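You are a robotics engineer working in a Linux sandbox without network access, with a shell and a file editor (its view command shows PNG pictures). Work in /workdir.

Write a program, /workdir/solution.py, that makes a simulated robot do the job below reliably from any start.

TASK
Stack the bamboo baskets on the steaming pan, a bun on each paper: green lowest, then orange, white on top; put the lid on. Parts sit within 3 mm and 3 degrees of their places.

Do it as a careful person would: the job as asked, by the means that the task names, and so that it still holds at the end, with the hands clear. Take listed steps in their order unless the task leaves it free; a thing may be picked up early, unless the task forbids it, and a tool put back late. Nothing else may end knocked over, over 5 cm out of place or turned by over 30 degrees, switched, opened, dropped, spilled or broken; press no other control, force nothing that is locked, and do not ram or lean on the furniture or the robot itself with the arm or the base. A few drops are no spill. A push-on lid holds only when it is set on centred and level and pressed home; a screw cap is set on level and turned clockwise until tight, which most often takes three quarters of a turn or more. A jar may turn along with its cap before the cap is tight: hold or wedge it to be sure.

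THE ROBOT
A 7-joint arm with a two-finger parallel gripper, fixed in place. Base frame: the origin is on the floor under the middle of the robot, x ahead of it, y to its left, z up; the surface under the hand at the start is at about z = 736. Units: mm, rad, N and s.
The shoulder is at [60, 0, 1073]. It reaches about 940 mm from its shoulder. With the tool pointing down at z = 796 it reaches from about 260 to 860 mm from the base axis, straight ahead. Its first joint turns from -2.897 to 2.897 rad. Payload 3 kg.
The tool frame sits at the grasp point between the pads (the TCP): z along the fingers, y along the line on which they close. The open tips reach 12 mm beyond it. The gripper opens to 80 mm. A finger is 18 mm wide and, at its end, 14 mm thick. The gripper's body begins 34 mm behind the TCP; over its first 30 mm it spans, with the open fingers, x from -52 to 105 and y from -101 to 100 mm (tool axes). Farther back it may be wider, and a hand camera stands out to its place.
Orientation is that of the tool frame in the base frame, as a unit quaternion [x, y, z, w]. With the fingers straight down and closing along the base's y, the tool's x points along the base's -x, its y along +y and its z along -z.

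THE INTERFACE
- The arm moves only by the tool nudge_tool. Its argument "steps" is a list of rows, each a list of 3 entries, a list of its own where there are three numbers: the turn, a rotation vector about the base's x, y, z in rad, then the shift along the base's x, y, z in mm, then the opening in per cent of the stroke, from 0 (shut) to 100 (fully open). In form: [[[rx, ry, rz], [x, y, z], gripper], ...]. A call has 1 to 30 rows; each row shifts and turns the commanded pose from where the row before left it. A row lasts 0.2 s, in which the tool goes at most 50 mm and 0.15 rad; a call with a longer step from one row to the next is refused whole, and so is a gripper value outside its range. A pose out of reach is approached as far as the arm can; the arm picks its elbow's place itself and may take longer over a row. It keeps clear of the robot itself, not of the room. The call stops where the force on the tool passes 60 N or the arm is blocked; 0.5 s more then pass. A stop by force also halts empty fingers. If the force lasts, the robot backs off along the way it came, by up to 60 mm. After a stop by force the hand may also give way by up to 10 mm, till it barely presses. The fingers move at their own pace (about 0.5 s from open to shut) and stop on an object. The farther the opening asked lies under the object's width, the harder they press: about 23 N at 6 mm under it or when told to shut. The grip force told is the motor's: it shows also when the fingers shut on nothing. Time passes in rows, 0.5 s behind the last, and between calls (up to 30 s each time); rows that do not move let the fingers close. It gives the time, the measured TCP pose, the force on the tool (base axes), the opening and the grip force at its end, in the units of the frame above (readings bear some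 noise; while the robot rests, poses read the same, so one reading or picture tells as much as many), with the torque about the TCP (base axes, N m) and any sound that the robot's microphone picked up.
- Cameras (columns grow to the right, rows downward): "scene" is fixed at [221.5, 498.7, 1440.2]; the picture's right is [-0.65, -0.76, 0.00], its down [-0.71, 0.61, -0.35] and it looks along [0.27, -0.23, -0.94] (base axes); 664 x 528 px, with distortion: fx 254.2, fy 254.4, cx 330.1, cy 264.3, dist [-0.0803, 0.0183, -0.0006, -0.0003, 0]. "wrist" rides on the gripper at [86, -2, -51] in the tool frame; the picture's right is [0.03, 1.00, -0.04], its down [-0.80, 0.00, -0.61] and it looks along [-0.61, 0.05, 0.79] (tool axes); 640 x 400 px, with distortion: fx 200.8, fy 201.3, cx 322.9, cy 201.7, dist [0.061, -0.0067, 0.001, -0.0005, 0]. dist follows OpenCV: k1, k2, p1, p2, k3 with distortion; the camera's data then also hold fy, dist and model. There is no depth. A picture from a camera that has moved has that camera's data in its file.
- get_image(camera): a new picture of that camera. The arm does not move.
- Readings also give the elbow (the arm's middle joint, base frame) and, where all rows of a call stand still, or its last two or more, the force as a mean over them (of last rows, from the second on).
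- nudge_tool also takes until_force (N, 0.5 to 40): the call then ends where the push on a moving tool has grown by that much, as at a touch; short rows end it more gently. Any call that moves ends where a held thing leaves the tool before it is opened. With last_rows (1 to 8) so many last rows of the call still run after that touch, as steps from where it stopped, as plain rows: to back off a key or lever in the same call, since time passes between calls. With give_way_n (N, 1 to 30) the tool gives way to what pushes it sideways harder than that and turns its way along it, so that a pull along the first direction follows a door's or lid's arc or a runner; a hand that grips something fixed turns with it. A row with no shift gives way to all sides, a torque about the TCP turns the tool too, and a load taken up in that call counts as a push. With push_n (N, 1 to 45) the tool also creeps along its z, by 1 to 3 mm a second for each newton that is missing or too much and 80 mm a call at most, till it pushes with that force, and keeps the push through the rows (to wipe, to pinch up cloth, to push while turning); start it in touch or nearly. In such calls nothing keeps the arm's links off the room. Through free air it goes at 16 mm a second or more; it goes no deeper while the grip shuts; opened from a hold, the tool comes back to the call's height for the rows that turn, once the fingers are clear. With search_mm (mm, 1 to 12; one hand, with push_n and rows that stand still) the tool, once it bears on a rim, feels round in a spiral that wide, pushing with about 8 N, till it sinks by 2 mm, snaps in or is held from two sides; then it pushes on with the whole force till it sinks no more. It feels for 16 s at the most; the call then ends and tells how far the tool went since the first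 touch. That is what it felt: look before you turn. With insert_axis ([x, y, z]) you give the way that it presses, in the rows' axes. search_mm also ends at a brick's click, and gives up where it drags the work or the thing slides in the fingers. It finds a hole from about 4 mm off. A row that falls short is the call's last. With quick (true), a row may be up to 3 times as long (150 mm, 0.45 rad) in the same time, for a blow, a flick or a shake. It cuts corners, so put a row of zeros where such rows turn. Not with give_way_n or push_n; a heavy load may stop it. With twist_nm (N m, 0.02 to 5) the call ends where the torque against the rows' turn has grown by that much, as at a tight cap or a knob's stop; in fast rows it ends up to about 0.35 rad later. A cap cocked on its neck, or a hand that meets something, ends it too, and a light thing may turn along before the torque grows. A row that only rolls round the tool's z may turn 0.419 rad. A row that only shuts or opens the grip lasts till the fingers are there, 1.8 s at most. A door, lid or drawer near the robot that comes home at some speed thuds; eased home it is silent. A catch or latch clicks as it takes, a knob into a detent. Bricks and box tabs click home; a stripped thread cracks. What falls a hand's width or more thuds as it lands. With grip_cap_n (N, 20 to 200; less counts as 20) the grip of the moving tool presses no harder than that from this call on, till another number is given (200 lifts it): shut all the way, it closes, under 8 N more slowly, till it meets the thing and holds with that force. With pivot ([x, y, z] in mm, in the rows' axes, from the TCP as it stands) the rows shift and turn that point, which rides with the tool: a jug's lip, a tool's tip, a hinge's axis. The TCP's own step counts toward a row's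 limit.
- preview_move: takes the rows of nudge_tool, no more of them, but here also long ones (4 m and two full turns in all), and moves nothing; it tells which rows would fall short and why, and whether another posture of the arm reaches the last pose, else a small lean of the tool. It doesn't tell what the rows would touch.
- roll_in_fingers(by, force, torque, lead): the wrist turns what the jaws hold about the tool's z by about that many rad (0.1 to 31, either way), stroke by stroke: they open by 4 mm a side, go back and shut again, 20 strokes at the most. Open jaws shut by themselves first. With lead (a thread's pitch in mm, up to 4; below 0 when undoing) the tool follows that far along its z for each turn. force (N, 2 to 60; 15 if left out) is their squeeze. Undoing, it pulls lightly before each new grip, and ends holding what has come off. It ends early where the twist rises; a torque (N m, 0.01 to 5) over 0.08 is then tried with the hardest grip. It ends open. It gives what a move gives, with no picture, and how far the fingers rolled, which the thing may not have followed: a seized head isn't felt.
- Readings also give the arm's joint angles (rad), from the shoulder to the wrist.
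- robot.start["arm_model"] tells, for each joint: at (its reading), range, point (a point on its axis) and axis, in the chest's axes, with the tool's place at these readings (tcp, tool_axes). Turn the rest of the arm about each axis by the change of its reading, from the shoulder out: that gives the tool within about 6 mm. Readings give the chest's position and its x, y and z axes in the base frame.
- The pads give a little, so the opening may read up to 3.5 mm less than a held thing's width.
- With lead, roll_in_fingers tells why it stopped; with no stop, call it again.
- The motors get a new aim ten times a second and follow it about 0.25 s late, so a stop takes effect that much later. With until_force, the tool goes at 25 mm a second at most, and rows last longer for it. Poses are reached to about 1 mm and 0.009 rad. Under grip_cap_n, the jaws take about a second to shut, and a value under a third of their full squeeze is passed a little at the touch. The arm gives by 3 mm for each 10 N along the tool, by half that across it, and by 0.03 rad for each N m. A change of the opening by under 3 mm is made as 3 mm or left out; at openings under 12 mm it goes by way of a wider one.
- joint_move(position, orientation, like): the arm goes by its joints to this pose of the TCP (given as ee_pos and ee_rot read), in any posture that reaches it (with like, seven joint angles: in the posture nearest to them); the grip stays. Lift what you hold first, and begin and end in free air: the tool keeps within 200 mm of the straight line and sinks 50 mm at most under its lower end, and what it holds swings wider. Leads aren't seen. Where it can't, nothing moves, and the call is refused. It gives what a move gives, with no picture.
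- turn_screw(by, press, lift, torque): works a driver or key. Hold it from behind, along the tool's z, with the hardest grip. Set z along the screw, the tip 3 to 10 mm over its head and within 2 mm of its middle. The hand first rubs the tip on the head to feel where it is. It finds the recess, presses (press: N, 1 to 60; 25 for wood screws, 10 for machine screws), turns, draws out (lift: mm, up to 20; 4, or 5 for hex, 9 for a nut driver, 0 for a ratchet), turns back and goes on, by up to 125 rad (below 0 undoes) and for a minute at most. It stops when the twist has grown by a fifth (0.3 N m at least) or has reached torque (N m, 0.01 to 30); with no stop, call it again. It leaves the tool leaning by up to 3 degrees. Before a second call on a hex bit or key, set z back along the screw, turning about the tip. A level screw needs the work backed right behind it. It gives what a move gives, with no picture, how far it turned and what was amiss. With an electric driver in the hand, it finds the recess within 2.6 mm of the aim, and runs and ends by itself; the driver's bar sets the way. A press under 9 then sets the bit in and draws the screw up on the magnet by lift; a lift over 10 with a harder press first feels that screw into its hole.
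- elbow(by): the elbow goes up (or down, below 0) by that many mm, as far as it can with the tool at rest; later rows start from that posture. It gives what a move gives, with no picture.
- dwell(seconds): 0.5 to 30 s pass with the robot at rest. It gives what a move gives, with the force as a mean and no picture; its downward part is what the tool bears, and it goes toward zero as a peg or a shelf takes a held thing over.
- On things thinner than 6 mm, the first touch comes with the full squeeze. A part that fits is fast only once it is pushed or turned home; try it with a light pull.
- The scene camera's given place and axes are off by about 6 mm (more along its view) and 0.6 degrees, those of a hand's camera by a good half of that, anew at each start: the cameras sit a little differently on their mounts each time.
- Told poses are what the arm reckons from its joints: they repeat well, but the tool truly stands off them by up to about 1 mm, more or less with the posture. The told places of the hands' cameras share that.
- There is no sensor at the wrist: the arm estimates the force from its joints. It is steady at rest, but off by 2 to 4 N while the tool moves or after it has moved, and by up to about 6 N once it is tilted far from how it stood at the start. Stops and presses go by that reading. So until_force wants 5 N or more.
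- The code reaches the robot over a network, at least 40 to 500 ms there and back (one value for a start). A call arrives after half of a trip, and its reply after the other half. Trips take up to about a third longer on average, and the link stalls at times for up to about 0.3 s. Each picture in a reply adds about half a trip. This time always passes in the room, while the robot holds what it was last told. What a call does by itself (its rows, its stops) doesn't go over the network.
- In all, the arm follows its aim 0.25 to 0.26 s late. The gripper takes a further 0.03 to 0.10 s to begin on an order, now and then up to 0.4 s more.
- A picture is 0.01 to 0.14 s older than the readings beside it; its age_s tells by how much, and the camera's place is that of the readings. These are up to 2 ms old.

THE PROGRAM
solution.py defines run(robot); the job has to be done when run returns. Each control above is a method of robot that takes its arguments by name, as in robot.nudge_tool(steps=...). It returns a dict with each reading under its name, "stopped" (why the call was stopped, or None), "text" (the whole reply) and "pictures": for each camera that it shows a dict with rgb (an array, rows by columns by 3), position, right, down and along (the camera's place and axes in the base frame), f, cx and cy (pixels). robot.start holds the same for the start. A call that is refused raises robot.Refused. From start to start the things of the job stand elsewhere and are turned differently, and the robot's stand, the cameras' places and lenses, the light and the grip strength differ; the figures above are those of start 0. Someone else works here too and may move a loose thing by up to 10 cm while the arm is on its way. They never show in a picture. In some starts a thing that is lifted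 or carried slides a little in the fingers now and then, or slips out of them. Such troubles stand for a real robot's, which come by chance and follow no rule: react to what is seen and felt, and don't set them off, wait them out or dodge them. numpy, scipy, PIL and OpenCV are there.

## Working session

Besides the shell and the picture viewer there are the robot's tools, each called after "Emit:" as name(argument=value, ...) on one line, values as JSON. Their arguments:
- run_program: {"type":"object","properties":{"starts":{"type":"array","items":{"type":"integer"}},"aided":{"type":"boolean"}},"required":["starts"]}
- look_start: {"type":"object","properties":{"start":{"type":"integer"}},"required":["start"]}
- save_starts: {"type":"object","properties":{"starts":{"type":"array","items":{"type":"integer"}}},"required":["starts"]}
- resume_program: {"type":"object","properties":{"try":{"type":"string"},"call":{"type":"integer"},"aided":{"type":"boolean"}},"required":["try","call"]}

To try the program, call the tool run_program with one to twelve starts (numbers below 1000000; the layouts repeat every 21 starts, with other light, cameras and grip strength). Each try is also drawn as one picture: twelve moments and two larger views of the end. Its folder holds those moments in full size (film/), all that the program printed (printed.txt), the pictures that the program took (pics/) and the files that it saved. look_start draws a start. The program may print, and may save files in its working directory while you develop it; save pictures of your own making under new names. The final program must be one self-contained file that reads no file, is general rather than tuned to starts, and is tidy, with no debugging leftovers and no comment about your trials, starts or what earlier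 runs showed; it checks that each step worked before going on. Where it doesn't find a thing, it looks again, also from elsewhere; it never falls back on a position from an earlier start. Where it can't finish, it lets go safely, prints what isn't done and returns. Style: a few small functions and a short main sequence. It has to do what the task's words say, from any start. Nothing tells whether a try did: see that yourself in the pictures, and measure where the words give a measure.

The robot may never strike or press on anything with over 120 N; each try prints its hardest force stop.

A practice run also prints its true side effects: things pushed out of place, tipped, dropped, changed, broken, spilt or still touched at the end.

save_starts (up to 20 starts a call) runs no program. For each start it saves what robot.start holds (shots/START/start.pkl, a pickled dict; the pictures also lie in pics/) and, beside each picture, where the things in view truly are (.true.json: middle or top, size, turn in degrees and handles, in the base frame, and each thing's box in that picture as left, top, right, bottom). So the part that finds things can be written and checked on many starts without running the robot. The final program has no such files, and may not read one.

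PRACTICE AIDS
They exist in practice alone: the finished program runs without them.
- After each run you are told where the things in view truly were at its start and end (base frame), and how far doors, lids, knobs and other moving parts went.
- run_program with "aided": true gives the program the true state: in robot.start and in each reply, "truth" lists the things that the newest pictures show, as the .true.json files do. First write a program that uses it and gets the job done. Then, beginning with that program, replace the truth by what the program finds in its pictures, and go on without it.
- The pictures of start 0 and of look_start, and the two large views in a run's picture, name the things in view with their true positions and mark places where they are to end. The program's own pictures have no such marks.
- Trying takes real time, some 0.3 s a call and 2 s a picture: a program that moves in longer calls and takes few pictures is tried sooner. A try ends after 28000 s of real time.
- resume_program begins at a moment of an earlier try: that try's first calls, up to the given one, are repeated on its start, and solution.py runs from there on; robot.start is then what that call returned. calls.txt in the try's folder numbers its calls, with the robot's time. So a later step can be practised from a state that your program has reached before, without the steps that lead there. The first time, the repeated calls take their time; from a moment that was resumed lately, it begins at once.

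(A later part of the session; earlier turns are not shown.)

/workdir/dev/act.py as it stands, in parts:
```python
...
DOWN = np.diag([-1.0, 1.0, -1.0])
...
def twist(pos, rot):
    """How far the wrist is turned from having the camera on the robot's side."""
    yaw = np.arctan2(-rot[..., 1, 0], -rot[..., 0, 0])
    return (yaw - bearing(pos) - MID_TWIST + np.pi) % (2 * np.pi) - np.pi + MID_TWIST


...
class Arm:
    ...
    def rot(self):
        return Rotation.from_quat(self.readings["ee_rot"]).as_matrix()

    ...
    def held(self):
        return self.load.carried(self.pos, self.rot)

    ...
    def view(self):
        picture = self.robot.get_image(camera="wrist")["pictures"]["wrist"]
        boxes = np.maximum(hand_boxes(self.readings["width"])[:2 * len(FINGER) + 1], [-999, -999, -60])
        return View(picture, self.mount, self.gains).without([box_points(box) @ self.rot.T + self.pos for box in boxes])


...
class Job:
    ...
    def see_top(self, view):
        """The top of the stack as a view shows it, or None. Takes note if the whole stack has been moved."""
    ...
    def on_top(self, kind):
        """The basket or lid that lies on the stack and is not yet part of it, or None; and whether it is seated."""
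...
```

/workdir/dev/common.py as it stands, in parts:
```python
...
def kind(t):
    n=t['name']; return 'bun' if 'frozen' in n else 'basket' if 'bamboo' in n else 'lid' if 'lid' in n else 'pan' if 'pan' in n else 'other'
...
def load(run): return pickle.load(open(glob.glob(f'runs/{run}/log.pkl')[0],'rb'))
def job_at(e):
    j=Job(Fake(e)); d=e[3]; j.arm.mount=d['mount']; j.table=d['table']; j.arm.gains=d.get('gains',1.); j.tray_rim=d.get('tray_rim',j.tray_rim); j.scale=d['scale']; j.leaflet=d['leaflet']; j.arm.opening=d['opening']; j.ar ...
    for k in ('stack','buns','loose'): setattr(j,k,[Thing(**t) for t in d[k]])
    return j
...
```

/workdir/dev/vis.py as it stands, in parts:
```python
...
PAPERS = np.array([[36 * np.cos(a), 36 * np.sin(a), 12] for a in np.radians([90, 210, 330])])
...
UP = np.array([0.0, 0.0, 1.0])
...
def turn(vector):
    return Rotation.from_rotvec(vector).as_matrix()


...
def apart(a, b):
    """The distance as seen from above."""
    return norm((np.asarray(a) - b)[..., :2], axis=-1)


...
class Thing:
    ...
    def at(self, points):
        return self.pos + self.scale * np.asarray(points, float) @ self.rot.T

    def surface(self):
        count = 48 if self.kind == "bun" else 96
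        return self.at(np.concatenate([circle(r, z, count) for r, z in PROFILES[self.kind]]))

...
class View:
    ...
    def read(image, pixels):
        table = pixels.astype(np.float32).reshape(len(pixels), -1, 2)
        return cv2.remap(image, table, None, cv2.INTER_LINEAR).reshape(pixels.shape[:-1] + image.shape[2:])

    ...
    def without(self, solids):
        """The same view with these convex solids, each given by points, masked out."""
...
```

Emit:
run_program(starts=[3,4,10,17,20,30], aided=true)

```text
start 3: the program ran to its end; ended at 664 s after 351 calls; force stops 0; side effects: none; picture: runs/009_start3/film.png
truly, at the start (base frame, mm): steaming pan middle [598.0, 293.0, 781.0], turned -68.0 degrees; small bamboo basket middle [369.0, 440.0, 774.0], turned 46.0 degrees; frozen green bun middle [800.0, 129.0, 768.0], turned -64.0 degrees; frozen green bun middle [737.0, 192.0, 768.0], turned -114.0 degrees; frozen green bun middle [743.0, 88.0, 768.0], turned 174.0 degrees; small bamboo basket middle [274.0, 693.0, 774.0], turned -43.0 degrees; frozen orange bun middle [778.0, 45.0, 768.0], turned -152.0 degrees; frozen orange bun middle [876.0, 115.0, 768.0], turned -121.0 degrees; frozen orange bun middle [704.0, 145.0, 768.0], turned -60.0 degrees; small bamboo basket middle [731.0, 481.0, 774.0], turned -67.0 degrees; frozen white bun middle [844.0, 161.0, 768.0], turned 20.0 degrees; frozen white bun middle [845.0, 71.0, 768.0], turned -46.0 degrees; frozen white bun middle [812.0, 203.0, 768.0], turned 90.0 degrees; woven basket lid middle [582.0, 581.0, 777.0], turned -39.0 degrees
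truly, at the end (base frame, mm): steaming pan middle [598.0, 293.0, 781.0], turned -68.0 degrees; small bamboo basket middle [597.0, 293.0, 884.0], turned 47.0 degrees; small bamboo basket middle [597.0, 293.0, 836.0], turned -68.0 degrees; small bamboo basket middle [598.0, 292.0, 932.0], turned -80.0 degrees; woven basket lid middle [598.0, 293.0, 982.0], turned -85.0 degrees
Trying again: the lid is not where it was.
Stopped, as too many tries failed. Not done: the lid.

start 4: the program ran to its end; ended at 496 s after 277 calls; force stops 0; side effects: none; picture: runs/009_start4/film.png
truly, at the start (base frame, mm): steaming pan middle [495.0, 469.0, 774.0], turned 165.0 degrees; small bamboo basket middle [304.0, 580.0, 768.0], turned -34.0 degrees; frozen green bun middle [792.0, 319.0, 762.0], turned -168.0 degrees; frozen green bun middle [746.0, 262.0, 762.0], turned -132.0 degrees; frozen green bun middle [743.0, 358.0, 762.0], turned 80.0 degrees; small bamboo basket middle [579.0, 713.0, 768.0], turned -11.0 degrees; frozen orange bun middle [698.0, 399.0, 762.0], turned -115.0 degrees; frozen orange bun middle [663.0, 365.0, 762.0], turned 162.0 degrees; frozen orange bun middle [654.0, 302.0, 762.0], turned 40.0 degrees; small bamboo basket middle [118.0, 786.0, 768.0], turned -125.0 degrees; frozen white bun middle [745.0, 429.0, 762.0], turned -168.0 degrees; frozen white bun middle [793.0, 390.0, 762.0], turned -67.0 degrees; frozen white bun middle [811.0, 263.0, 762.0], turned 73.0 degrees; woven basket lid middle [386.0, 763.0, 770.0], turned -56.0 degrees
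truly, at the end (base frame, mm): steaming pan middle [495.0, 469.0, 774.0], turned 165.0 degrees; small bamboo basket middle [496.0, 470.0, 912.0], turned -78.0 degrees; small bamboo basket middle [495.0, 469.0, 869.0], turned -83.0 degrees; small bamboo basket middle [495.0, 469.0, 825.0], turned 166.0 degrees; woven basket lid middle [496.0, 468.0, 958.0], turned -40.0 degrees
The steamer is stacked, filled and covered.

start 10: the program ran to its end; ended at 616 s after 321 calls; force stops 0; side effects: none; picture: runs/009_start10/film.png
truly, at the start (base frame, mm): steaming pan middle [468.0, 326.0, 776.0], turned -56.0 degrees; small bamboo basket middle [328.0, 507.0, 769.0], turned -34.0 degrees; frozen green bun middle [825.0, 93.0, 763.0], turned -176.0 degrees; frozen green bun middle [713.0, 277.0, 763.0], turned -110.0 degrees; frozen green bun middle [863.0, 215.0, 763.0], turned -23.0 degrees; small bamboo basket middle [643.0, 552.0, 769.0], turned 109.0 degrees; frozen orange bun middle [768.0, 176.0, 763.0], turned -96.0 degrees; frozen orange bun middle [819.0, 168.0, 763.0], turned -99.0 degrees; frozen orange bun middle [672.0, 135.0, 763.0], turned -128.0 degrees; small bamboo basket middle [310.0, 703.0, 769.0], turned 49.0 degrees; frozen white bun middle [729.0, 132.0, 763.0], turned -56.0 degrees; frozen white bun middle [789.0, 273.0, 763.0], turned 82.0 degrees; frozen white bun middle [695.0, 228.0, 763.0], turned 171.0 degrees; woven basket lid middle [517.0, 756.0, 772.0], turned -74.0 degrees
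truly, at the end (base frame, mm): steaming pan middle [468.0, 325.0, 776.0], turned -56.0 degrees; small bamboo basket middle [468.0, 326.0, 871.0], turned -63.0 degrees; small bamboo basket middle [469.0, 325.0, 827.0], turned 64.0 degrees; small bamboo basket middle [468.0, 325.0, 915.0], turned 51.0 degrees; woven basket lid middle [468.0, 325.0, 961.0], turned 150.0 degrees
The steamer is stacked, filled and covered.

start 17: the program ran to its end; ended at 591 s after 283 calls; force stops 0; side effects: none; picture: runs/009_start17/film.png
truly, at the start (base frame, mm): steaming pan middle [533.0, -349.0, 761.0], turned -138.0 degrees; small bamboo basket middle [645.0, -172.0, 755.0], turned -112.0 degrees; frozen green bun middle [435.0, -578.0, 749.0], turned -34.0 degrees; frozen green bun middle [497.0, -611.0, 749.0], turned 18.0 degrees; frozen green bun middle [452.0, -669.0, 749.0], turned 15.0 degrees; small bamboo basket middle [858.0, -260.0, 755.0], turned -114.0 degrees; frozen orange bun middle [408.0, -699.0, 749.0], turned -93.0 degrees; frozen orange bun middle [331.0, -655.0, 749.0], turned 140.0 degrees; frozen orange bun middle [361.0, -517.0, 749.0], turned -135.0 degrees; small bamboo basket middle [649.0, 72.0, 755.0], turned -45.0 degrees; frozen white bun middle [271.0, -627.0, 749.0], turned -29.0 degrees; frozen white bun middle [388.0, -628.0, 749.0], turned -35.0 degrees; frozen white bun middle [347.0, -579.0, 749.0], turned -48.0 degrees; woven basket lid middle [756.0, -410.0, 757.0], turned -141.0 degrees
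truly, at the end (base frame, mm): steaming pan middle [533.0, -349.0, 761.0], turned -138.0 degrees; small bamboo basket middle [534.0, -348.0, 851.0], turned -144.0 degrees; small bamboo basket middle [534.0, -348.0, 892.0], turned -149.0 degrees; small bamboo basket middle [534.0, -349.0, 809.0], turned -138.0 degrees; woven basket lid middle [533.0, -349.0, 936.0], turned 159.0 degrees
The steamer is stacked, filled and covered.

start 20: the program ran to its end; ended at 521 s after 277 calls; force stops 0; side effects: none; picture: runs/009_start20/film.png
truly, at the start (base frame, mm): steaming pan middle [482.0, 457.0, 779.0], turned -63.0 degrees; small bamboo basket middle [259.0, 485.0, 772.0], turned 133.0 degrees; frozen green bun middle [663.0, 318.0, 766.0], turned 139.0 degrees; frozen green bun middle [779.0, 279.0, 766.0], turned 125.0 degrees; frozen green bun middle [614.0, 291.0, 766.0], turned 130.0 degrees; small bamboo basket middle [384.0, 827.0, 772.0], turned 80.0 degrees; frozen orange bun middle [685.0, 387.0, 766.0], turned 20.0 degrees; frozen orange bun middle [726.0, 294.0, 766.0], turned -12.0 degrees; frozen orange bun middle [797.0, 342.0, 766.0], turned 79.0 degrees; small bamboo basket middle [178.0, 674.0, 772.0], turned -51.0 degrees; frozen white bun middle [658.0, 231.0, 766.0], turned 109.0 degrees; frozen white bun middle [744.0, 374.0, 766.0], turned 172.0 degrees; frozen white bun middle [738.0, 187.0, 766.0], turned -121.0 degrees; woven basket lid middle [547.0, 678.0, 774.0], turned -36.0 degrees
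truly, at the end (base frame, mm): steaming pan middle [482.0, 457.0, 779.0], turned -63.0 degrees; small bamboo basket middle [483.0, 457.0, 876.0], turned 52.0 degrees; small bamboo basket middle [482.0, 457.0, 831.0], turned -63.0 degrees; small bamboo basket middle [482.0, 457.0, 921.0], turned -71.0 degrees; woven basket lid middle [483.0, 456.0, 969.0], turned -106.0 degrees
Trying again: the bun is not where it was.
The steamer is stacked, filled and covered.

start 30: the program ran to its end; ended at 623 s after 282 calls; force stops 0; side effects: none; picture: runs/009_start30/film.png
truly, at the start (base frame, mm): steaming pan middle [646.0, -64.0, 774.0], turned -171.0 degrees; small bamboo basket middle [569.0, 127.0, 767.0], turned -76.0 degrees; frozen green bun middle [654.0, -360.0, 761.0], turned 2.0 degrees; frozen green bun middle [612.0, -256.0, 761.0], turned 114.0 degrees; frozen green bun middle [734.0, -239.0, 761.0], turned -97.0 degrees; small bamboo basket middle [846.0, 246.0, 767.0], turned 13.0 degrees; frozen orange bun middle [591.0, -301.0, 761.0], turned -98.0 degrees; frozen orange bun middle [718.0, -359.0, 761.0], turned 94.0 degrees; frozen orange bun middle [583.0, -378.0, 761.0], turned 148.0 degrees; small bamboo basket middle [618.0, 388.0, 767.0], turned -31.0 degrees; frozen white bun middle [660.0, -295.0, 761.0], turned -63.0 degrees; frozen white bun middle [729.0, -296.0, 761.0], turned 2.0 degrees; frozen white bun middle [670.0, -240.0, 761.0], turned -32.0 degrees; woven basket lid middle [905.0, -32.0, 770.0], turned -89.0 degrees
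truly, at the end (base frame, mm): steaming pan middle [646.0, -64.0, 774.0], turned -171.0 degrees; small bamboo basket middle [646.0, -65.0, 914.0], turned -126.0 degrees; small bamboo basket middle [646.0, -64.0, 826.0], turned 9.0 degrees; small bamboo basket middle [646.0, -65.0, 870.0], turned -118.0 degrees; woven basket lid middle [646.0, -65.0, 961.0], turned -165.0 degrees
The steamer is stacked, filled and covered.
```

```bash
cd /workdir; cat > dev/sum.py <<'E'
from common import *
import re,os
for d in sorted(sum((glob.glob(f'runs/{a}*') for a in sys.argv[1:]),[])):
    t=open(d+'/trace.txt').read()
    ax=re.findall(r'^on_top.*?(basket|lid) .*tilt (\S+) (?:err.*)?off \[(.*?)\] axis \[(.*?)\] (\w+)',t,re.M)
    print(d[5:],'picks',''.join(x[0] for x in re.findall(r'^plan_grip \S+ (\w+)',t,re.M)),'|',' '.join('%s%.1f%s'%(k[0],norm(np.array(a.split(),float)),'' if ok=='True' else '!(z%s t%s)'%(o.split()[2],ti)) for k,ti,o,a,ok in ax))
    L=pickle.load(open(d+'/log.pkl','rb')); o=[]
    for e,n in zip(L,L[1:]):
        if 'inspect' in e[0] and 'on_top' in n[0] and 'truth' in e[1]:
            T=e[1]['truth']; b=max([x for x in T if kind(x)=='basket'],key=lambda x:x['centre'][2]); s=e[3]['scale']
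            P=Thing('basket',np.array(b['centre']),s,turn(np.radians(b['yaw'])*UP)).at(PAPERS); R=n[3]['stack'][-1]['rot']
            o.append(' '.join('%s%.1f%s'%(x['name'][7],apart(P,x['centre']).min(),'/t%d'%x['tilt'] if x['tilt'] else '') for x in T if kind(x)=='bun' and apart(x['centre'],np.array(b['centre']))<70 and x['centre'][2]>b['foot_top_z'][0])+' dyaw%.0f'%((np.degrees(np.arctan2(R[1,0],R[0,0]))-b['yaw']+60)%120-60))
    if o: print('     ',' | '.join(o))
E
python3 dev/sum.py 009; grep -A1 -E "PIC.*nest" runs/009_start3/trace.txt | grep -vE "PIC|--" | cut -c1-150; python3 - <<'E'
import sys; sys.path.insert(0,'dev')
from common import *
L=load('009_start17'); print([(e[0].split('/')[min(1,e[0].count('/'))][:4],round(np.degrees(np.arctan2(e[3]['stack'][-1]['rot'][1,0],e[3]['stack'][-1]['rot'][0,0])))) for e in L[18:45]])
E
```

```text
009_start10 picks bgggggggbooobwwwwl | b0.9 b1.1 b0.4 l0.8
      g0.9 g0.4 g1.3 dyaw-2 | o1.1 o0.6 o0.2 dyaw-1 | w1.2 w0.6 w0.5 dyaw-0
009_start17 picks bggggboooobwwwwl | b0.9 b1.3 b0.9 l0.2
      g0.8 g1.1 g0.6 dyaw-1 | o0.5 o0.5 o1.3 dyaw-2 | w1.2 w0.6 w1.2 dyaw1
009_start20 picks bgggboooobwwwwl | b0.3 b0.4 b0.4 l0.6
      g0.3 g0.2 g0.9 dyaw-0 | o1.2 o1.0 o1.0 dyaw-1 | w1.1 w0.8 w0.8 dyaw-1
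009_start3 picks bgggbooobwwwwllllllll | b1.0 b1.2 b0.7 l0.9!(z-2.1 t0) l0.8!(z-2. t0) l1.0!(z-2.1 t0) l1.3!(z-1.9 t0) l0.7!(z-2. t0) l0.6!(z-2. t0) l0.7!(z-1.9 t0)
      g0.6 g0.7 g1.1 dyaw-1 | o0.7 o1.0 o0.8 dyaw-1 | w0.9 w1.3 w0.8 dyaw1
009_start30 picks bggggboooobwwwl | b0.6 b1.5 b0.8 l1.1
      g0.9 g0.7 g1.5 dyaw-1 | o0.6 o1.2 o0.5 dyaw-2 | w0.2 w0.3 w0.5 dyaw1
009_start4 picks bgggbooobwwwwll | b0.1 b1.1 b0.8 l2.4!(z0. t0) l0.7
      g1.2 g1.5 g1.6 dyaw-1 | o0.7 o0.7 o1.1 dyaw-0 | w1.8 w1.0 w1.1 dyaw-1
hold (0.0s) basket [756.8 335.6 864.7] sup 0.83 tilt 0.8 err [ 0.8 -0.8  0.8] ttilt 0 local [ -2.3 -76.1  41.4]
hold (0.0s) basket [749.8 356.  893.4] sup 0.86 tilt 0.5 err [ 0.7 -1.3  0.6] ttilt 0 local [ -1.1 -76.2  39.5]
hold (0.0s) basket [736.1 204.6 940.8] sup 0.90 tilt 1.2 err [ 0.7 -0.5  1. ] ttilt 1 local [ -2.8 -75.   40.1]
hold (0.0s) lid [433.4 306.5 987. ] sup 0.91 tilt 0.9 err [ 0.4 -0.1  0.9] ttilt 0 local [-0.7  0.1 49.1]
hold (0.0s) lid [435.8 321.  990.3] sup 0.76 tilt 0.4 err [ 0.6 -0.2  1.2] ttilt 0 local [ 0.  -0.1 47.8]
hold (0.0s) lid [436.2 319.2 991.9] sup 0.79 tilt 0.4 err [0.1 0.  0.8] ttilt 0 local [ 0.2 -0.5 48.5]
hold (0.0s) lid [436.1 319.4 992.6] sup 0.80 tilt 0.8 err [ 0.2 -0.   1.5] ttilt 1 local [-0.2 -0.  47.6]
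hold (0.0s) lid [435.7 319.5 992.9] sup 0.79 tilt 1.0 err [0.7 0.  1.8] ttilt 1 local [ 0.3 -0.3 47.8]
hold (0.0s) lid [435.3 319.9 991.5] sup 0.77 tilt 1.0 err [ 0.3 -0.6  1.4] ttilt 1 local [-0.   0.8 48.3]
hold (0.0s) lid [435.7 320.5 991.3] sup 0.79 tilt 1.0 err [0.8 0.  1.2] ttilt 1 local [ 0.1 -0.1 47.7]
[('pick', -138), ('nest', -138), ('on_t', -138), ('insp', 102), ('find', 102), ('pick', 102), ('try_', 102), ('insp', 102), ('find', 102), ('pick', 102), ('try_', 102), ('insp', 102), ('pick', 102), ('try_', 102), ('insp', 102), ('find', 102), ('pick', 102), ('try_', 102), ('insp', 102), ('on_t', 101), ('find', 95), ('pick', 95), ('nest', 95), ('on_t', 95), ('insp', 96), ('find', 96), ('pick', 96)]
```

```bash
cd /workdir && grep -h "^on_top" runs/009*/trace.txt | grep -v None | sed -E 's/.*(basket|lid) .*sup (\S+) tilt (\S+).* off \[[^]]* (\S+) ?\] axis.*/\1 z\4 t\3 s\2/' | uniq -w 9 | sort -s -k1,1 | sed 's/basket//' | tr '\n' ';'; echo; cat > dev/t12.py <<'E'
from common import *
for d in sorted(sum((glob.glob(f'runs/{a}*') for a in sys.argv[1:]),[])):
    L=pickle.load(open(d+'/log.pkl','rb')); print(d); o=[]
    for i,e in enumerate(L[:-2]):
        if e[0]=='try_filling' or e[0].endswith('set_bun'):
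            j=job_at(e); k=job_at(L[i+2]); top=k.stack[-1]; pl=job_at(L[i+1]).buns[-1]
            if not k.buns: continue
            b=min(k.buns,key=lambda b:apart(b.pos,pl.pos)); E=Rotation.from_matrix(j.arm.rot@DOWN).as_euler('ZYX'); R=turn(E[0]*UP)
            s=j.see_top(j.arm.view().without([j.arm.held().surface()]))
            o.append('tw%4.1f p%4.1f r%4.1f e%s top%s ov%s'%(twist(j.arm.pos,j.arm.rot),*E[1:],*(np.round((x@R)[:2],1) for x in (b.pos-pl.pos,top.pos-j.stack[-1].pos,s.pos-j.stack[-1].pos))))
    if d[-2:] in('10','17','t4'):
        for a in range(0,len(o),2): print('   '.join(x.ljust(64) for x in o[a:a+2]))
E
python3 dev/t12.py 009
```

```text
 z0. t0.0 s0.92; z0. t0.0 s0.95; z0. t0.0 s0.92; z0. t0.0 s0.97; z0. t0.0 s0.98; z0. t0.0 s0.90;lid z0. t0.0 s1.00;lid z0. t0.0 s1.00;lid z0. t0.0 s1.00;lid z-2.1 t0.4 s1.00;lid z-2. t0.5 s1.00;lid z-2.1 t1.1 s1.00;lid z-1.9 t1.2 s1.00;lid z-2. t0.9 s1.00;lid z-1.9 t0.8 s1.00;lid z0. t0.0 s1.00;lid z0. t0.0 s1.00;
runs/009_start10
tw 1.0 p 0.3 r 0.0 e[ 0.9 -0.1] top[0.1 0.1] ov[-0.4 -0.2]         tw 3.0 p 0.3 r-0.0 e[1.3 0.4] top[-0.  0.] ov[-0.8 -0.4]        
tw-1.3 p 0.3 r 0.0 e[2.  0.4] top[-0.2  0.1] ov[-0.3 -0.6]         tw 1.9 p-0.2 r 0.0 e[ 0.5 -0.1] top[0.1 0.1] ov[0.2 0.1]        
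tw 1.0 p 0.3 r 0.0 e[0.3 0.2] top[-0.  0.] ov[-0.7 -0.6]           tw 1.0 p 0.3 r 0.0 e[0.2 0.3] top[-0.1 -0.3] ov[-0.7 -0.5]      
tw-1.3 p 0.3 r 0.0 e[ 0.7 -0. ] top[0.  0.2] ov[-0.1 -0.5]         tw 0.8 p 0.3 r 0.0 e[ 0.7 -0.3] top[0.2 0. ] ov[-0.7 -0.5]      
tw-0.1 p-0.2 r-0.0 e[ 0.8 -0.3] top[-0.3  0. ] ov[0.2 0.1]         tw 1.9 p-0.2 r 0.0 e[-0.8  0.1] top[-0.1 -0.2] ov[0.1 0.2]      
tw 1.0 p-0.1 r 0.1 e[0.2 1.6] top[ 0.1 -0.1] ov[-0.4 -0.1]         tw 0.8 p 0.3 r 0.0 e[0.3 0.4] top[-0.  0.] ov[-0.8 -0.4]        
tw 2.8 p 0.3 r-0.0 e[-0.2  0.2] top[0.1 0. ] ov[-0.4 -0.5]         tw 1.7 p-0.2 r 0.0 e[ 1.3 -0.1] top[-0.2  0.1] ov[0.5 0.1]      
runs/009_start17
tw 0.9 p 0.3 r-0.0 e[-0.5 -0.1] top[ 0.3 -0.1] ov[-0.5 -0.5]       tw-0.4 p-0.1 r 0.1 e[1.1 1.9] top[ 0.2 -0.1] ov[-0.  -0.5]      
tw 2.9 p 0.4 r-0.0 e[-0.2 -0.1] top[ 0.1 -0.3] ov[-0.2 -0.5]       tw 1.8 p-0.2 r 0.0 e[ 0.1 -0.2] top[-0.2  0.1] ov[-0.4  0.2]    
tw 0.8 p 0.1 r 0.0 e[0.9 0.5] top[0.3 0.1] ov[-0.2 -0.5]           tw-0.4 p-0.2 r-0.0 e[0.4 0.5] top[ 0.2 -0.1] ov[ 0.1 -0.1]      
tw 1.8 p-0.1 r-0.0 e[-0.7 -0.3] top[0.1 0.1] ov[-0.1  0.4]         tw 0.9 p 0.5 r 0.0 e[0.5 0.7] top[ 0.2 -0.1] ov[-0.9 -0.4]      
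tw 0.5 p 0.1 r-0.2 e[ 1.4 -1.3] top[0.5 0.7] ov[-0.5 -0.3]         tw 0.7 p 0.4 r 0.0 e[-0.6  0.3] top[-0.6 -0.5] ov[-1.4 -1.1]    
tw-0.4 p-0.2 r-0.0 e[-1.   0.7] top[-0.3  0.2] ov[-0.1  0. ]       tw-1.5 p 0.3 r-0.0 e[-0.5  0.8] top[0.1 0.2] ov[-0.1 -0.2]      
runs/009_start20
runs/009_start3
runs/009_start30
runs/009_start4
tw 0.4 p 0.2 r 0.0 e[0.1 0.4] top[ 0.3 -0. ] ov[0.5 0.4]           tw 2.7 p 0.3 r 0.0 e[1.5 0.4] top[ 0.1 -0.3] ov[ 0.1 -0.5]      
tw 1.6 p-0.2 r 0.0 e[ 0.4 -0.1] top[-0.2 -0.1] ov[-0.1 -0.3]       tw 0.4 p 0.2 r-0.0 e[0.4 0.4] top[ 0.2 -0.4] ov[0.2 0.2]        
tw 2.5 p 0.3 r 0.0 e[-0.8  0.7] top[ 0.1 -0.2] ov[-1.4 -0.4]       tw 1.4 p-0.2 r 0.0 e[ 0.4 -0. ] top[-0.2  0.1] ov[-0.   0.2]    
tw 0.4 p 0.3 r 0.0 e[-0.4  0.9] top[0.5 0.8] ov[-0.6 -0.1]         tw-0.6 p-0.2 r-0.0 e[-0.9  0.3] top[ 0.8 -0.7] ov[0.5 0. ]      
tw-1.8 p 0.3 r-0.0 e[-0.3  0.4] top[-0.1 -0.2] ov[-2.1  0.3]       tw 2.5 p 0.3 r 0.0 e[-1.4 -0.1] top[ 0.  -0.3] ov[-1.5 -0.7]    
```

```bash
cd /workdir && ls && ls dev && cat dev/build.sh && wc -l dev/vis.py dev/act.py dev/log.py && cat dev/vis.py
```

```text
dev
pics
runs
shots
solution.py
start0
a.py
act.py
b.py
build.sh
buns.pkl
c.py
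cal.pkl
cam.py
common.py
d.py
e.py
ed.py
f.py
fix0.npy
full.py
g.py
g0.png
g1.png
g2.png
g3.png
h.py
log.py
pl.py
probe.py
rows.npy
show.py
sum.py
t1.py
t10.py
t11.py
t12.py
t2.py
t3.py
t4.py
t5.py
t6.py
t7.py
t8.py
t9.py
tr.sh
v1.png
v2.png
vis.py
#!/bin/sh
cd /workdir; if [ "$1" = final ]; then cat dev/vis.py dev/act.py > solution.py; else cat dev/vis.py dev/act.py dev/log.py > solution.py; fi; cat dev/vis.py dev/act.py > dev/full.py; python3 -c "import ast;ast.parse(open('solution.py').read())"; wc -l solution.py
  427 dev/vis.py
  499 dev/act.py
   58 dev/log.py
  984 total
"""Stacks three bamboo baskets with buns on the steaming pan and puts the lid on.

Lengths are in mm, angles in rad. The shapes are those of a kit of nominal size. The kit's
real scale, the table's height and the hand camera's mounting error are measured on the pan.
"""
import itertools
from collections import namedtuple
from dataclasses import dataclass, field, replace

import cv2
import numpy as np
from numpy.linalg import norm
from scipy import ndimage
from scipy.optimize import least_squares
from scipy.spatial import cKDTree
from scipy.spatial.distance import cdist
from scipy.spatial.transform import Rotation

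LAYERS = ("green", "orange", "white")
PROFILES = {  # the (radius, height) of circles on each kind of thing
    "pan": [(80, 0), (80, 30), (86, 58), (68, 64)],
    "basket": [(75, 0.5), (74.5, 22), (75, 44), (68.5, 50), (65, 50), (65, 42), (65, 34), (65, 24)],
    "lid": [(75, 0.5), (75, 18), (55, 23), (35, 27), (12, 52), (9, 55)],
    "bun": [(14, 1), (17.3, 5), (18.5, 10), (18, 15), (16, 19), (12, 23), (4, 30)],
}
HOLES = np.concatenate([18 * k * np.exp(2j * np.pi * np.arange(6 * k) / (6 * k)) for k in (1, 2, 3)])
PAPERS = np.array([[36 * np.cos(a), 36 * np.sin(a), 12] for a in np.radians([90, 210, 330])])
PAPER_RADIUS, BUN_MIDDLE = 22, 11
PLATE_HEIGHT, FLOOR_HEIGHT, BASKET_PITCH, TRAY_FLOOR, TRAY_RIM = 58, 12, 44, 4, 11.5
FINGER = [(9, 15, -7, 12.2), (10, 18.5, -12, -7), (10, 22, -17, -12), (10.5, 26, -34, -17)]
HAND = [([-21, -102, -110], [21, 102, -34]), ([-54, -25, -110], [-21, 25, -45]), ([72, -22, -110], [118, 22, -46]),
        ([21, -12, -110], [72, 12, -68]), ([-50, -95, -170], [50, 95, -100]), ([-48, -48, -290], [48, 48, -170])]
ROUGH_TABLE = 738
PLAUSIBLE, SURE = 0.6, 0.74  # the support needed to confirm a known thing, and to believe in a new one
UP = np.array([0.0, 0.0, 1.0])


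# ---------------------------------------------------------------- geometry

def turn(vector):
    return Rotation.from_rotvec(vector).as_matrix()


def heading(angle):
    return np.stack([np.cos(angle), np.sin(angle), np.zeros_like(angle)], -1)


def circle(radius, height, count):
    return radius * heading(np.arange(count) * 2 * np.pi / count) + height * UP


def grid(centre, half, step):
    """A square of level points around the centre."""
    x, y = np.mgrid[-half:half + step:step, -half:half + step:step]
    return np.stack([x, y, 0 * x], -1) + centre


def apart(a, b):
    """The distance as seen from above."""
    return norm((np.asarray(a) - b)[..., :2], axis=-1)


@dataclass(eq=False)
class Thing:
    kind: str
    pos: np.ndarray  # the middle of its foot
    scale: float
    rot: np.ndarray = field(default_factory=lambda: np.eye(3))
    colour: str = ""
    support: float = 0.0  # the share of its edges that the last picture bore out

    def at(self, points):
        return self.pos + self.scale * np.asarray(points, float) @ self.rot.T

    def surface(self):
        count = 48 if self.kind == "bun" else 96
        return self.at(np.concatenate([circle(r, z, count) for r, z in PROFILES[self.kind]]))

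    def overlaps(self, other):
        return apart(self.pos, other.pos) < 0.8 * self.scale * sum(max(PROFILES[t.kind])[0] for t in (self, other))

    def carried(self, shift, rot):
        """The thing after a turn about the origin and a shift."""
        return replace(self, pos=shift + rot @ self.pos, rot=rot @ self.rot)

    @property
    def tilt(self):
        return np.arccos(min(self.rot[2, 2], 1.0))


def hand_boxes(opening):
    """The lower and upper corners of boxes that enclose the hand, in tool axes; the fingers come first."""
    fingers = [np.sort([[-half, side * opening / 2, back], [half, side * (opening / 2 + thick), front]], axis=0)
               for side in (1, -1) for half, thick, back, front in FINGER]
    return np.array(fingers + HAND, float)


# ---------------------------------------------------------------- seeing

class View:
    """A picture with its camera model, corrected by a shift and turn on the mount and by colour gains."""

    def __init__(self, picture, mount=np.zeros(6), gains=1.0):
        axes = np.array([picture["right"], picture["down"], picture["along"]], float).T
        self.picture = picture
        self.pos = picture["position"] + axes @ mount[:3]
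        self.rot = axes @ turn(mount[3:])
        self.focal = np.array([picture["f"], picture.get("fy", picture["f"])])
        self.centre = np.array([picture["cx"], picture["cy"]])
        self.dist = np.array(picture.get("dist", np.zeros(5)), float)
        self.rgb = np.minimum(picture["rgb"] * np.float32(gains), 255)
        self.clear = np.ones(self.rgb.shape[:2], np.float32)

    def project(self, points):
        local = (points - self.pos) @ self.rot
        x, y = np.moveaxis(local[..., :2] / np.maximum(local[..., 2:], 1.0), -1, 0)
        k1, k2, p1, p2, k3 = self.dist
        r2 = np.minimum(x * x + y * y, 5.0)
        gain = 1 + r2 * (k1 + r2 * (k2 + r2 * k3)) + 2 * np.clip(p1 * y + p2 * x, -0.1, 0.1)
        return np.stack([x * gain + p2 * r2, y * gain + p1 * r2], -1) * self.focal + self.centre

    def rays(self, pixels):
        bent = ((pixels - self.centre) / self.focal).reshape(-1, 1, 2)
        flat = cv2.undistortPoints(bent, np.eye(3), self.dist)[:, 0]
        return np.c_[flat, np.ones(len(flat))] @ self.rot.T

    @staticmethod
    def read(image, pixels):
        table = pixels.astype(np.float32).reshape(len(pixels), -1, 2)
        return cv2.remap(image, table, None, cv2.INTER_LINEAR).reshape(pixels.shape[:-1] + image.shape[2:])

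    def colours(self, points):
        return self.read(self.rgb, self.project(points))

    def shows(self, points):
        return self.read(self.clear, self.project(points)) > 0.99

    def overlooks(self, points):
        """Whether the points are seen steeply enough to be placed well."""
        return apart(points, self.pos) < 1.7 * (self.pos[2] - points[..., 2])

    def without(self, solids):
        """The same view with these convex solids, each given by points, masked out."""
        masked = object.__new__(View)
        masked.__dict__.update(self.__dict__, clear=self.clear.copy())
        for points in solids:
            hull = cv2.convexHull(np.round(self.project(points)).astype(np.int32))
            cv2.fillConvexPoly(masked.clear, hull, 0)
            cv2.polylines(masked.clear, [hull], True, 0, 3)
        return masked


def warmth(rgb):
    """High on bamboo; about zero or below on paper, metal and the table."""
    return (rgb[..., 0] - rgb[..., 2]) / (rgb[..., 0] + rgb[..., 2] + 20)


def peaks(score, least, size):
    """The indices of the local maxima over a least value, best first."""
    found = np.argwhere((score == ndimage.maximum_filter(score, size)) & (score > least))
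    return sorted(map(tuple, found), key=lambda index: -score[index])


def meeting_point(origin_a, ray_a, origin_b, ray_b):
    """The point of ray b that is nearest to ray a, and by how much the rays miss."""
    a, b = np.linalg.lstsq(np.c_[ray_a, -ray_b], origin_b - origin_a, rcond=None)[0]
    return origin_b + b * ray_b, norm(origin_a + a * ray_a - origin_b - b * ray_b)


def dark_spots(view, centre, half, step):
    """Spots like the pan's holes in a level square, as complex numbers x + iy."""
    points = grid(centre, half, step)
    grey = view.colours(points).mean(-1)
    plain = cv2.morphologyEx(grey, cv2.MORPH_CLOSE, np.ones((int(11 / step) | 1,) * 2))
    depth = plain - grey
    dark = (depth > 0.15 * plain + 5) & (depth > 0.5 * ndimage.maximum_filter(depth, int(9 / step)))
    _, _, stats, middles = cv2.connectedComponentsWithStats(dark.astype(np.uint8))
    sizes = stats[:, 2:4] * step
    xy = points[0, 0, :2] + step * middles[(sizes.min(1) > 3.5) & (sizes.max(1) < 13), ::-1]
    return xy[:, 0] + 1j * xy[:, 1]


def see_pan(view, centre, half, step):
    """The pan whose plate is as high as the centre and the places of the holes that were seen; else None."""
    spots = dark_spots(view, centre, half, step)
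    tree = cKDTree(np.c_[spots.real, spots.imag])
    a, b = spots[tree.query_pairs(44, output_type="ndarray")].T
    guesses = ((a + b)[:, None] / 2 + (a - b)[:, None] / 36 * HOLES)[abs(a - b) > 29]
    if not len(guesses):
        return None
    misses, nearest = tree.query(np.stack([guesses.real, guesses.imag], -1))
    best = np.minimum(misses, 4).sum(1).argmin()
    hit = misses[best] < 4
    if hit.sum() < 24:
        return None
    holes = spots[nearest[best, hit]]
    spin, middle = np.polyfit(HOLES[hit], holes, 1)
    pan = Thing("pan", np.array([middle.real, middle.imag, centre[2] - PLATE_HEIGHT * abs(spin)]),
                abs(spin), turn(np.angle(spin) * UP))
    return pan, np.c_[holes.real, holes.imag, np.full(len(holes), centre[2])]


def fit_mount(sightings):
    """The camera's mounting error, the pan and the misfit in px, from several (view, pan, holes)."""
    first = sightings[0][1]
    pattern = np.c_[HOLES.real, HOLES.imag, np.full(len(HOLES), PLATE_HEIGHT)]
    matches = [(view.picture, view.project(holes), cKDTree(replace(pan, rot=first.rot).at(pattern)).query(holes)[1])
               for view, pan, holes in sightings]

    def moved(x):
        return replace(first, pos=first.pos + x[6:9], scale=first.scale + x[9], rot=turn(x[10] * UP) @ first.rot)

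    def errors(x):
        misses = [View(picture, x[:6]).project(moved(x).at(pattern[which])) - pixels
                  for picture, pixels, which in matches]
        return np.r_[x[:3] / 4, x[3:6] / 0.01, np.concatenate(misses).ravel()]

    result = least_squares(errors, np.zeros(11), x_scale="jac", loss="soft_l1", f_scale=0.5)
    return result.x[:6], moved(result.x), np.percentile(abs(result.fun), 90)


def in_open(view, basket, points):
    """Which points in a basket the camera sees over its rim."""
    eye, local = ((p - basket.pos) @ basket.rot / basket.scale for p in (view.pos, points))
    crossing = local + (eye - local) * (50 - local[..., 2:]) / (eye[2] - local[..., 2:])
    return (norm(crossing[..., :2], axis=-1) < 63) & view.shows(points)


def turned_to_papers(view, basket):
    """The basket turned about its axis so that its papers lie where the picture is white."""
    discs = (PAPERS[:, None] + np.r_[circle(10, 0, 8), circle(19, 0, 24)]).reshape(-1, 3)

    def whiteness(guess):
        points = guess.at(discs)
        rgb = view.colours(points)
        return ((np.clip((0.12 - warmth(rgb)) * 12, -1, 1) - (rgb[:, 0] < 60)) * in_open(view, guess, points)).sum()

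    turns = np.radians(sorted(range(-60, 60, 3), key=abs))
    return max((replace(basket, rot=basket.rot @ turn(a * UP)) for a in turns), key=whiteness)


def model_edges(view, thing):
    """The visible points on a thing's outline and papers, with normals in the picture that lead off it."""
    def normals(points):
        pixels = view.project(points)
        along = np.roll(pixels, 1, 0) - np.roll(pixels, -1, 0)
        across = along[:, ::-1] * [1, -1] / (norm(along, axis=1, keepdims=True) + 1e-9)
        return across * np.sign((across * (pixels - pixels.mean(0))).sum(1, keepdims=True))

    surface = thing.surface()
    outline = surface[cv2.convexHull(view.project(surface).astype(np.float32), returnPoints=False)[:, 0]]
    edges = [np.c_[outline, normals(outline)][view.shows(outline)]]
    if thing.kind == "basket":
        for paper in PAPERS:
            rim = thing.at(paper + circle(PAPER_RADIUS, 0, 30))
            edges.append(np.c_[rim, -normals(rim)][in_open(view, thing, rim)])
    return np.hsplit(np.concatenate(edges), [3])


def picture_edges(view, pixels, normals, reach, bamboo):
    """How far along each normal the picture has an edge, whether it has one, and whether it could show one."""
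    steps = np.arange(-reach - 1.5, reach + 1.6, 0.5)
    line = pixels[:, None] + normals[:, None] * steps[:, None]
    strip = view.read(view.rgb, line)
    if bamboo and reach > 2.5:
        slope = -ndimage.gaussian_filter1d(np.clip(warmth(strip), 0, 0.22), 2, axis=1, order=1) / 0.006
    elif bamboo:
        slope = -ndimage.gaussian_filter1d(strip[..., 0] - strip[..., 2], 1.2, axis=1, order=1) / 2
    else:
        slope = norm(ndimage.gaussian_filter1d(strip, 1.2, axis=1, order=1) @ (2.5 * np.eye(3) - 0.5), axis=-1) / 2.5
    slope = slope * ndimage.minimum_filter1d(view.read(view.clear, line) > 0.99, 7, axis=1)
    best = (slope * np.exp(-0.5 * (steps / reach) ** 2))[:, 2:-2].argmax(1) + 2
    rows = np.arange(len(best))
    best = best + np.argmax([slope[rows, best + k] for k in (-1, 0, 1)], axis=0) - 1
    before, top, after = (slope[rows, best + k] for k in (-1, 0, 1))
    fine = np.clip((after - before) / np.maximum(2 * top - before - after, 1e-6), -1, 1)
    telling = (warmth(strip[:, len(steps) // 2:]).min(1) < 0.15) | (not bamboo)
    return steps[best] + 0.25 * fine, telling & (top > np.maximum(1, np.maximum(before, after))), telling


def fit(view, thing, slack=8, free=False):
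    """The thing moved by up to about slack onto its edges in the picture: level, or also free to rise and tilt."""
    used = [0, 1] + [2, 3, 4] * free + [5] * (thing.kind == "basket")
    reach = max(slack * view.focal[0] / norm(thing.pos - view.pos), 2.0)
    for reach in np.maximum(reach * np.array([1, 0.7, 0.4, 0.2, 0, 0]), 2.0):
        points, normals = model_edges(view, thing)
        if len(points) < 16:
            return replace(thing, support=0.0)
        pixels = view.project(points)
        offsets, found, telling = picture_edges(view, pixels, normals, reach, thing.kind != "bun")
        motions = [*np.eye(3), *(np.cross(axis, points - thing.pos) / 60 for axis in np.eye(3))]
        rates = np.array([((view.project(points + motions[k]) - pixels) * normals).sum(1) for k in used]).T
        change = np.zeros(6)
        for spread in reach * np.array([1, 0.5, 0.3, 0.3, 0.3]):
            weighted = rates.T * found / (1 + ((offsets - rates @ change[used]) / spread) ** 2) ** 2
            change[used] = np.linalg.solve(weighted @ rates + 0.05 * np.eye(len(used)), weighted @ offsets)
        borne_out = found & (abs(offsets - rates @ change[used]) < 1.2)
        thing = replace(thing, pos=thing.pos + change[:3], rot=turn(change[3:] / 60) @ thing.rot,
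                        support=borne_out.mean() / max(telling.mean(), 0.6))
    return thing


def distinct(guesses):
    """The plausible guesses that overlap no better one."""
    things = []
    for guess in sorted(guesses, key=lambda thing: -thing.support):
        if guess.support > PLAUSIBLE and not any(guess.overlaps(other) for other in things):
            things.append(guess)
    return things


def is_woven(view, lid):
    """Whether the picture is evenly straw-coloured where the lid's top would be."""
    top = lid.at(np.concatenate([circle(r, 25, 40) for r in (25, 35, 45, 55)]))
    red, green, _ = view.colours(top)[view.shows(top)].T
    return len(red) > 100 and np.percentile(red, 6) > 0.68 * np.percentile(red, 90) and green.sum() > 0.65 * red.sum()


def see_bamboo(view, centre, half, scale):
    """The baskets and lids that stand as high as the centre, in a square around it."""
    points = grid(centre + 30 * UP, half + 100, 4)
    warm = np.clip((warmth(view.colours(points)) - 0.03) / 0.07, 0, 1)
    radii = apart(grid(UP, 100, 4), UP) / scale
    wall, around = abs(radii - 66) < 7, abs(radii - 85) < 7
    score = cv2.filter2D(warm, -1, wall / wall.sum() - 0.5 * around / around.sum()) * view.overlooks(points)
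    things = []
    for index in peaks(score, 0.4, 15):
        foot = points[index] - 30 * UP
        lid = fit(view, Thing("lid", foot, scale), 25)
        basket = fit(view, turned_to_papers(view, fit(view, Thing("basket", foot, scale), 25)))
        things.append(basket if basket.support > lid.support else replace(lid, support=lid.support * is_woven(view, lid)))
    return distinct(things)


def pleats(view, bun, shifts):
    """For each shift of a bun, the share of the texture on it that is pleats winding up to its top."""
    radii = np.arange(5, 16)
    heights = np.interp(radii, [4, 7, 12, 16], [27.5, 26, 23.7, 19])
    rings = np.array([circle(r, z, 96) @ turn(0.002 * max(r - 7, 0) ** 2 * UP).T for r, z in zip(radii, heights)])
    waves = np.fft.rfft(np.log(view.colours(bun.at(rings) + shifts[:, None, None]).mean(-1) + 10))
    return (abs(waves[..., 13:16].mean(1)) ** 2).sum(-1) / ((abs(waves[..., 4:]) ** 2).mean(1).sum(-1) + 1e-4)


def fit_bun(view, bun):
    """The bun moved onto its pleats, where they show, and onto its outline; both count as support."""
    shifts = grid(np.zeros(3), 5, 1).reshape(-1, 3)
    shares = pleats(view, bun, shifts)
    bun = fit(view, replace(bun, pos=bun.pos + shifts[shares.argmax()]), 0) if shares.max() > 0.3 else fit(view, bun, 3)
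    colour = bun_colour(np.median(view.colours(bun.at(circle(10, 24, 24))), axis=0))
    return replace(bun, colour=colour, support=0.8 * bun.support + 0.6 * shares.max())


def bun_colour(rgb):
    red, green, blue = rgb + 5
    if green < 1.2 * blue and red < 1.35 * blue:
        return "white"
    return "green" if green > 0.97 * red else "orange"


def see_buns(view, centre, half, scale):
    """The buns that stand about as high as the centre, in a square around it."""
    middles = grid(centre + BUN_MIDDLE * scale * UP, half, 2.5)
    sight = middles - view.pos
    side = np.cross(sight, [1, 0, 0])
    axes = [a / norm(a, axis=-1, keepdims=True) for a in (side, np.cross(sight, side))]
    spokes = np.stack([x * axes[0] + y * axes[1] for x, y, _ in circle(1, 0, 24)], 2)
    inner, outer = (view.project(middles[:, :, None] + (17.7 * scale + d) * spokes) for d in (-2.5, 2.5))
    inside, outside = (np.log(view.read(view.rgb, pixels) + 15) for pixels in (inner, outer))
    contrast = norm((inside - outside) @ (2.5 * np.eye(3) - 0.5), axis=-1) * view.read(view.clear, outer)
    mottling = norm((inside - inside.mean(-1, keepdims=True)).std(2), axis=-1)
    score = (contrast / (contrast + 0.3)).mean(2) - mottling - ~view.overlooks(middles)
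    feet = middles - BUN_MIDDLE * scale * UP
    return distinct([fit_bun(view, Thing("bun", feet[index], scale)) for index in peaks(score, 0.35, 5)[:24]])


def is_table(view, points):
    red, green, blue = np.moveaxis(view.colours(points) + 10, -1, 0)
    return (green > 1.1 * red) & (blue > 0.97 * red)


def is_on_table(view, bun):
    return is_table(view, bun.at(circle(26, 5, 24))).mean() > 0.55


def see_tray_rim(view, bun):
    """Points on and beyond the tray's rim around a bun; none if it lies on the bare table."""
    if is_on_table(view, bun):
        return np.empty((0, 3))
    points = grid(bun.at((TRAY_RIM - TRAY_FLOOR) * UP), 48, 2)
    beyond = ndimage.binary_opening(is_table(view, points), np.ones((2, 2)))
    return points[ndimage.binary_dilation(beyond, apart(grid(UP, 8, 2), UP) < 8.5)]


def stereo_points(first, second):
    """The places of corners that two nearby views both show."""
    a, b = (view.rgb.mean(-1).astype(np.uint8) for view in (first, second))
    mask = cv2.erode(first.clear, np.ones((15, 15))).astype(np.uint8)
    corners = cv2.goodFeaturesToTrack(a, 900, 0.02, 4, mask=mask)
    if corners is None:
        return []
    guesses = second.project(first.pos + 500 * first.rays(corners))[:, None].astype(np.float32, order="C")
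    matches, tracked, _ = cv2.calcOpticalFlowPyrLK(a, b, corners, guesses, winSize=(13, 13), maxLevel=2,
                                                   flags=cv2.OPTFLOW_USE_INITIAL_FLOW)
    pairs = itertools.compress(zip(first.rays(corners), second.rays(matches)), tracked[:, 0])
    meetings = [meeting_point(first.pos, one, second.pos, other) for one, other in pairs]
    return [point for point, miss in meetings if miss < 2.5]


def board_through(points, table):
    """Points all over the steep board, such as a leaflet, on which most of the given points lie."""
    if len(points) < 20:
        return np.empty((0, 3))
    a, b, c = np.random.default_rng(0).choice(points, (3, 500))
    normals = np.cross(b - a, c - a)
    normals /= norm(normals, axis=1, keepdims=True) + 1e-9
    near = (abs(points @ normals.T - (a * normals).sum(1)) < 8) & (apart(normals, 0) > 0.6)
    points = points[near[:, near.sum(0).argmax()]]
    points = points[cKDTree(points).query_ball_point(points, 45, return_length=True) > 3]
    if len(points) < 20:
        return np.empty((0, 3))
    middle = points.mean(0)
    normal = np.linalg.svd(points - middle)[2][2]
    across = np.cross(UP, normal) / apart(normal, 0)
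    slope = np.cross(normal, across) / apart(normal, 0)
    ends = (points - middle) @ across
    along, rise = np.mgrid[ends.min() - 12:ends.max() + 20:10, table - middle[2]:points[:, 2].max() - middle[2] + 40:10]
    return middle + along.reshape(-1, 1) * across + rise.reshape(-1, 1) * slope
```

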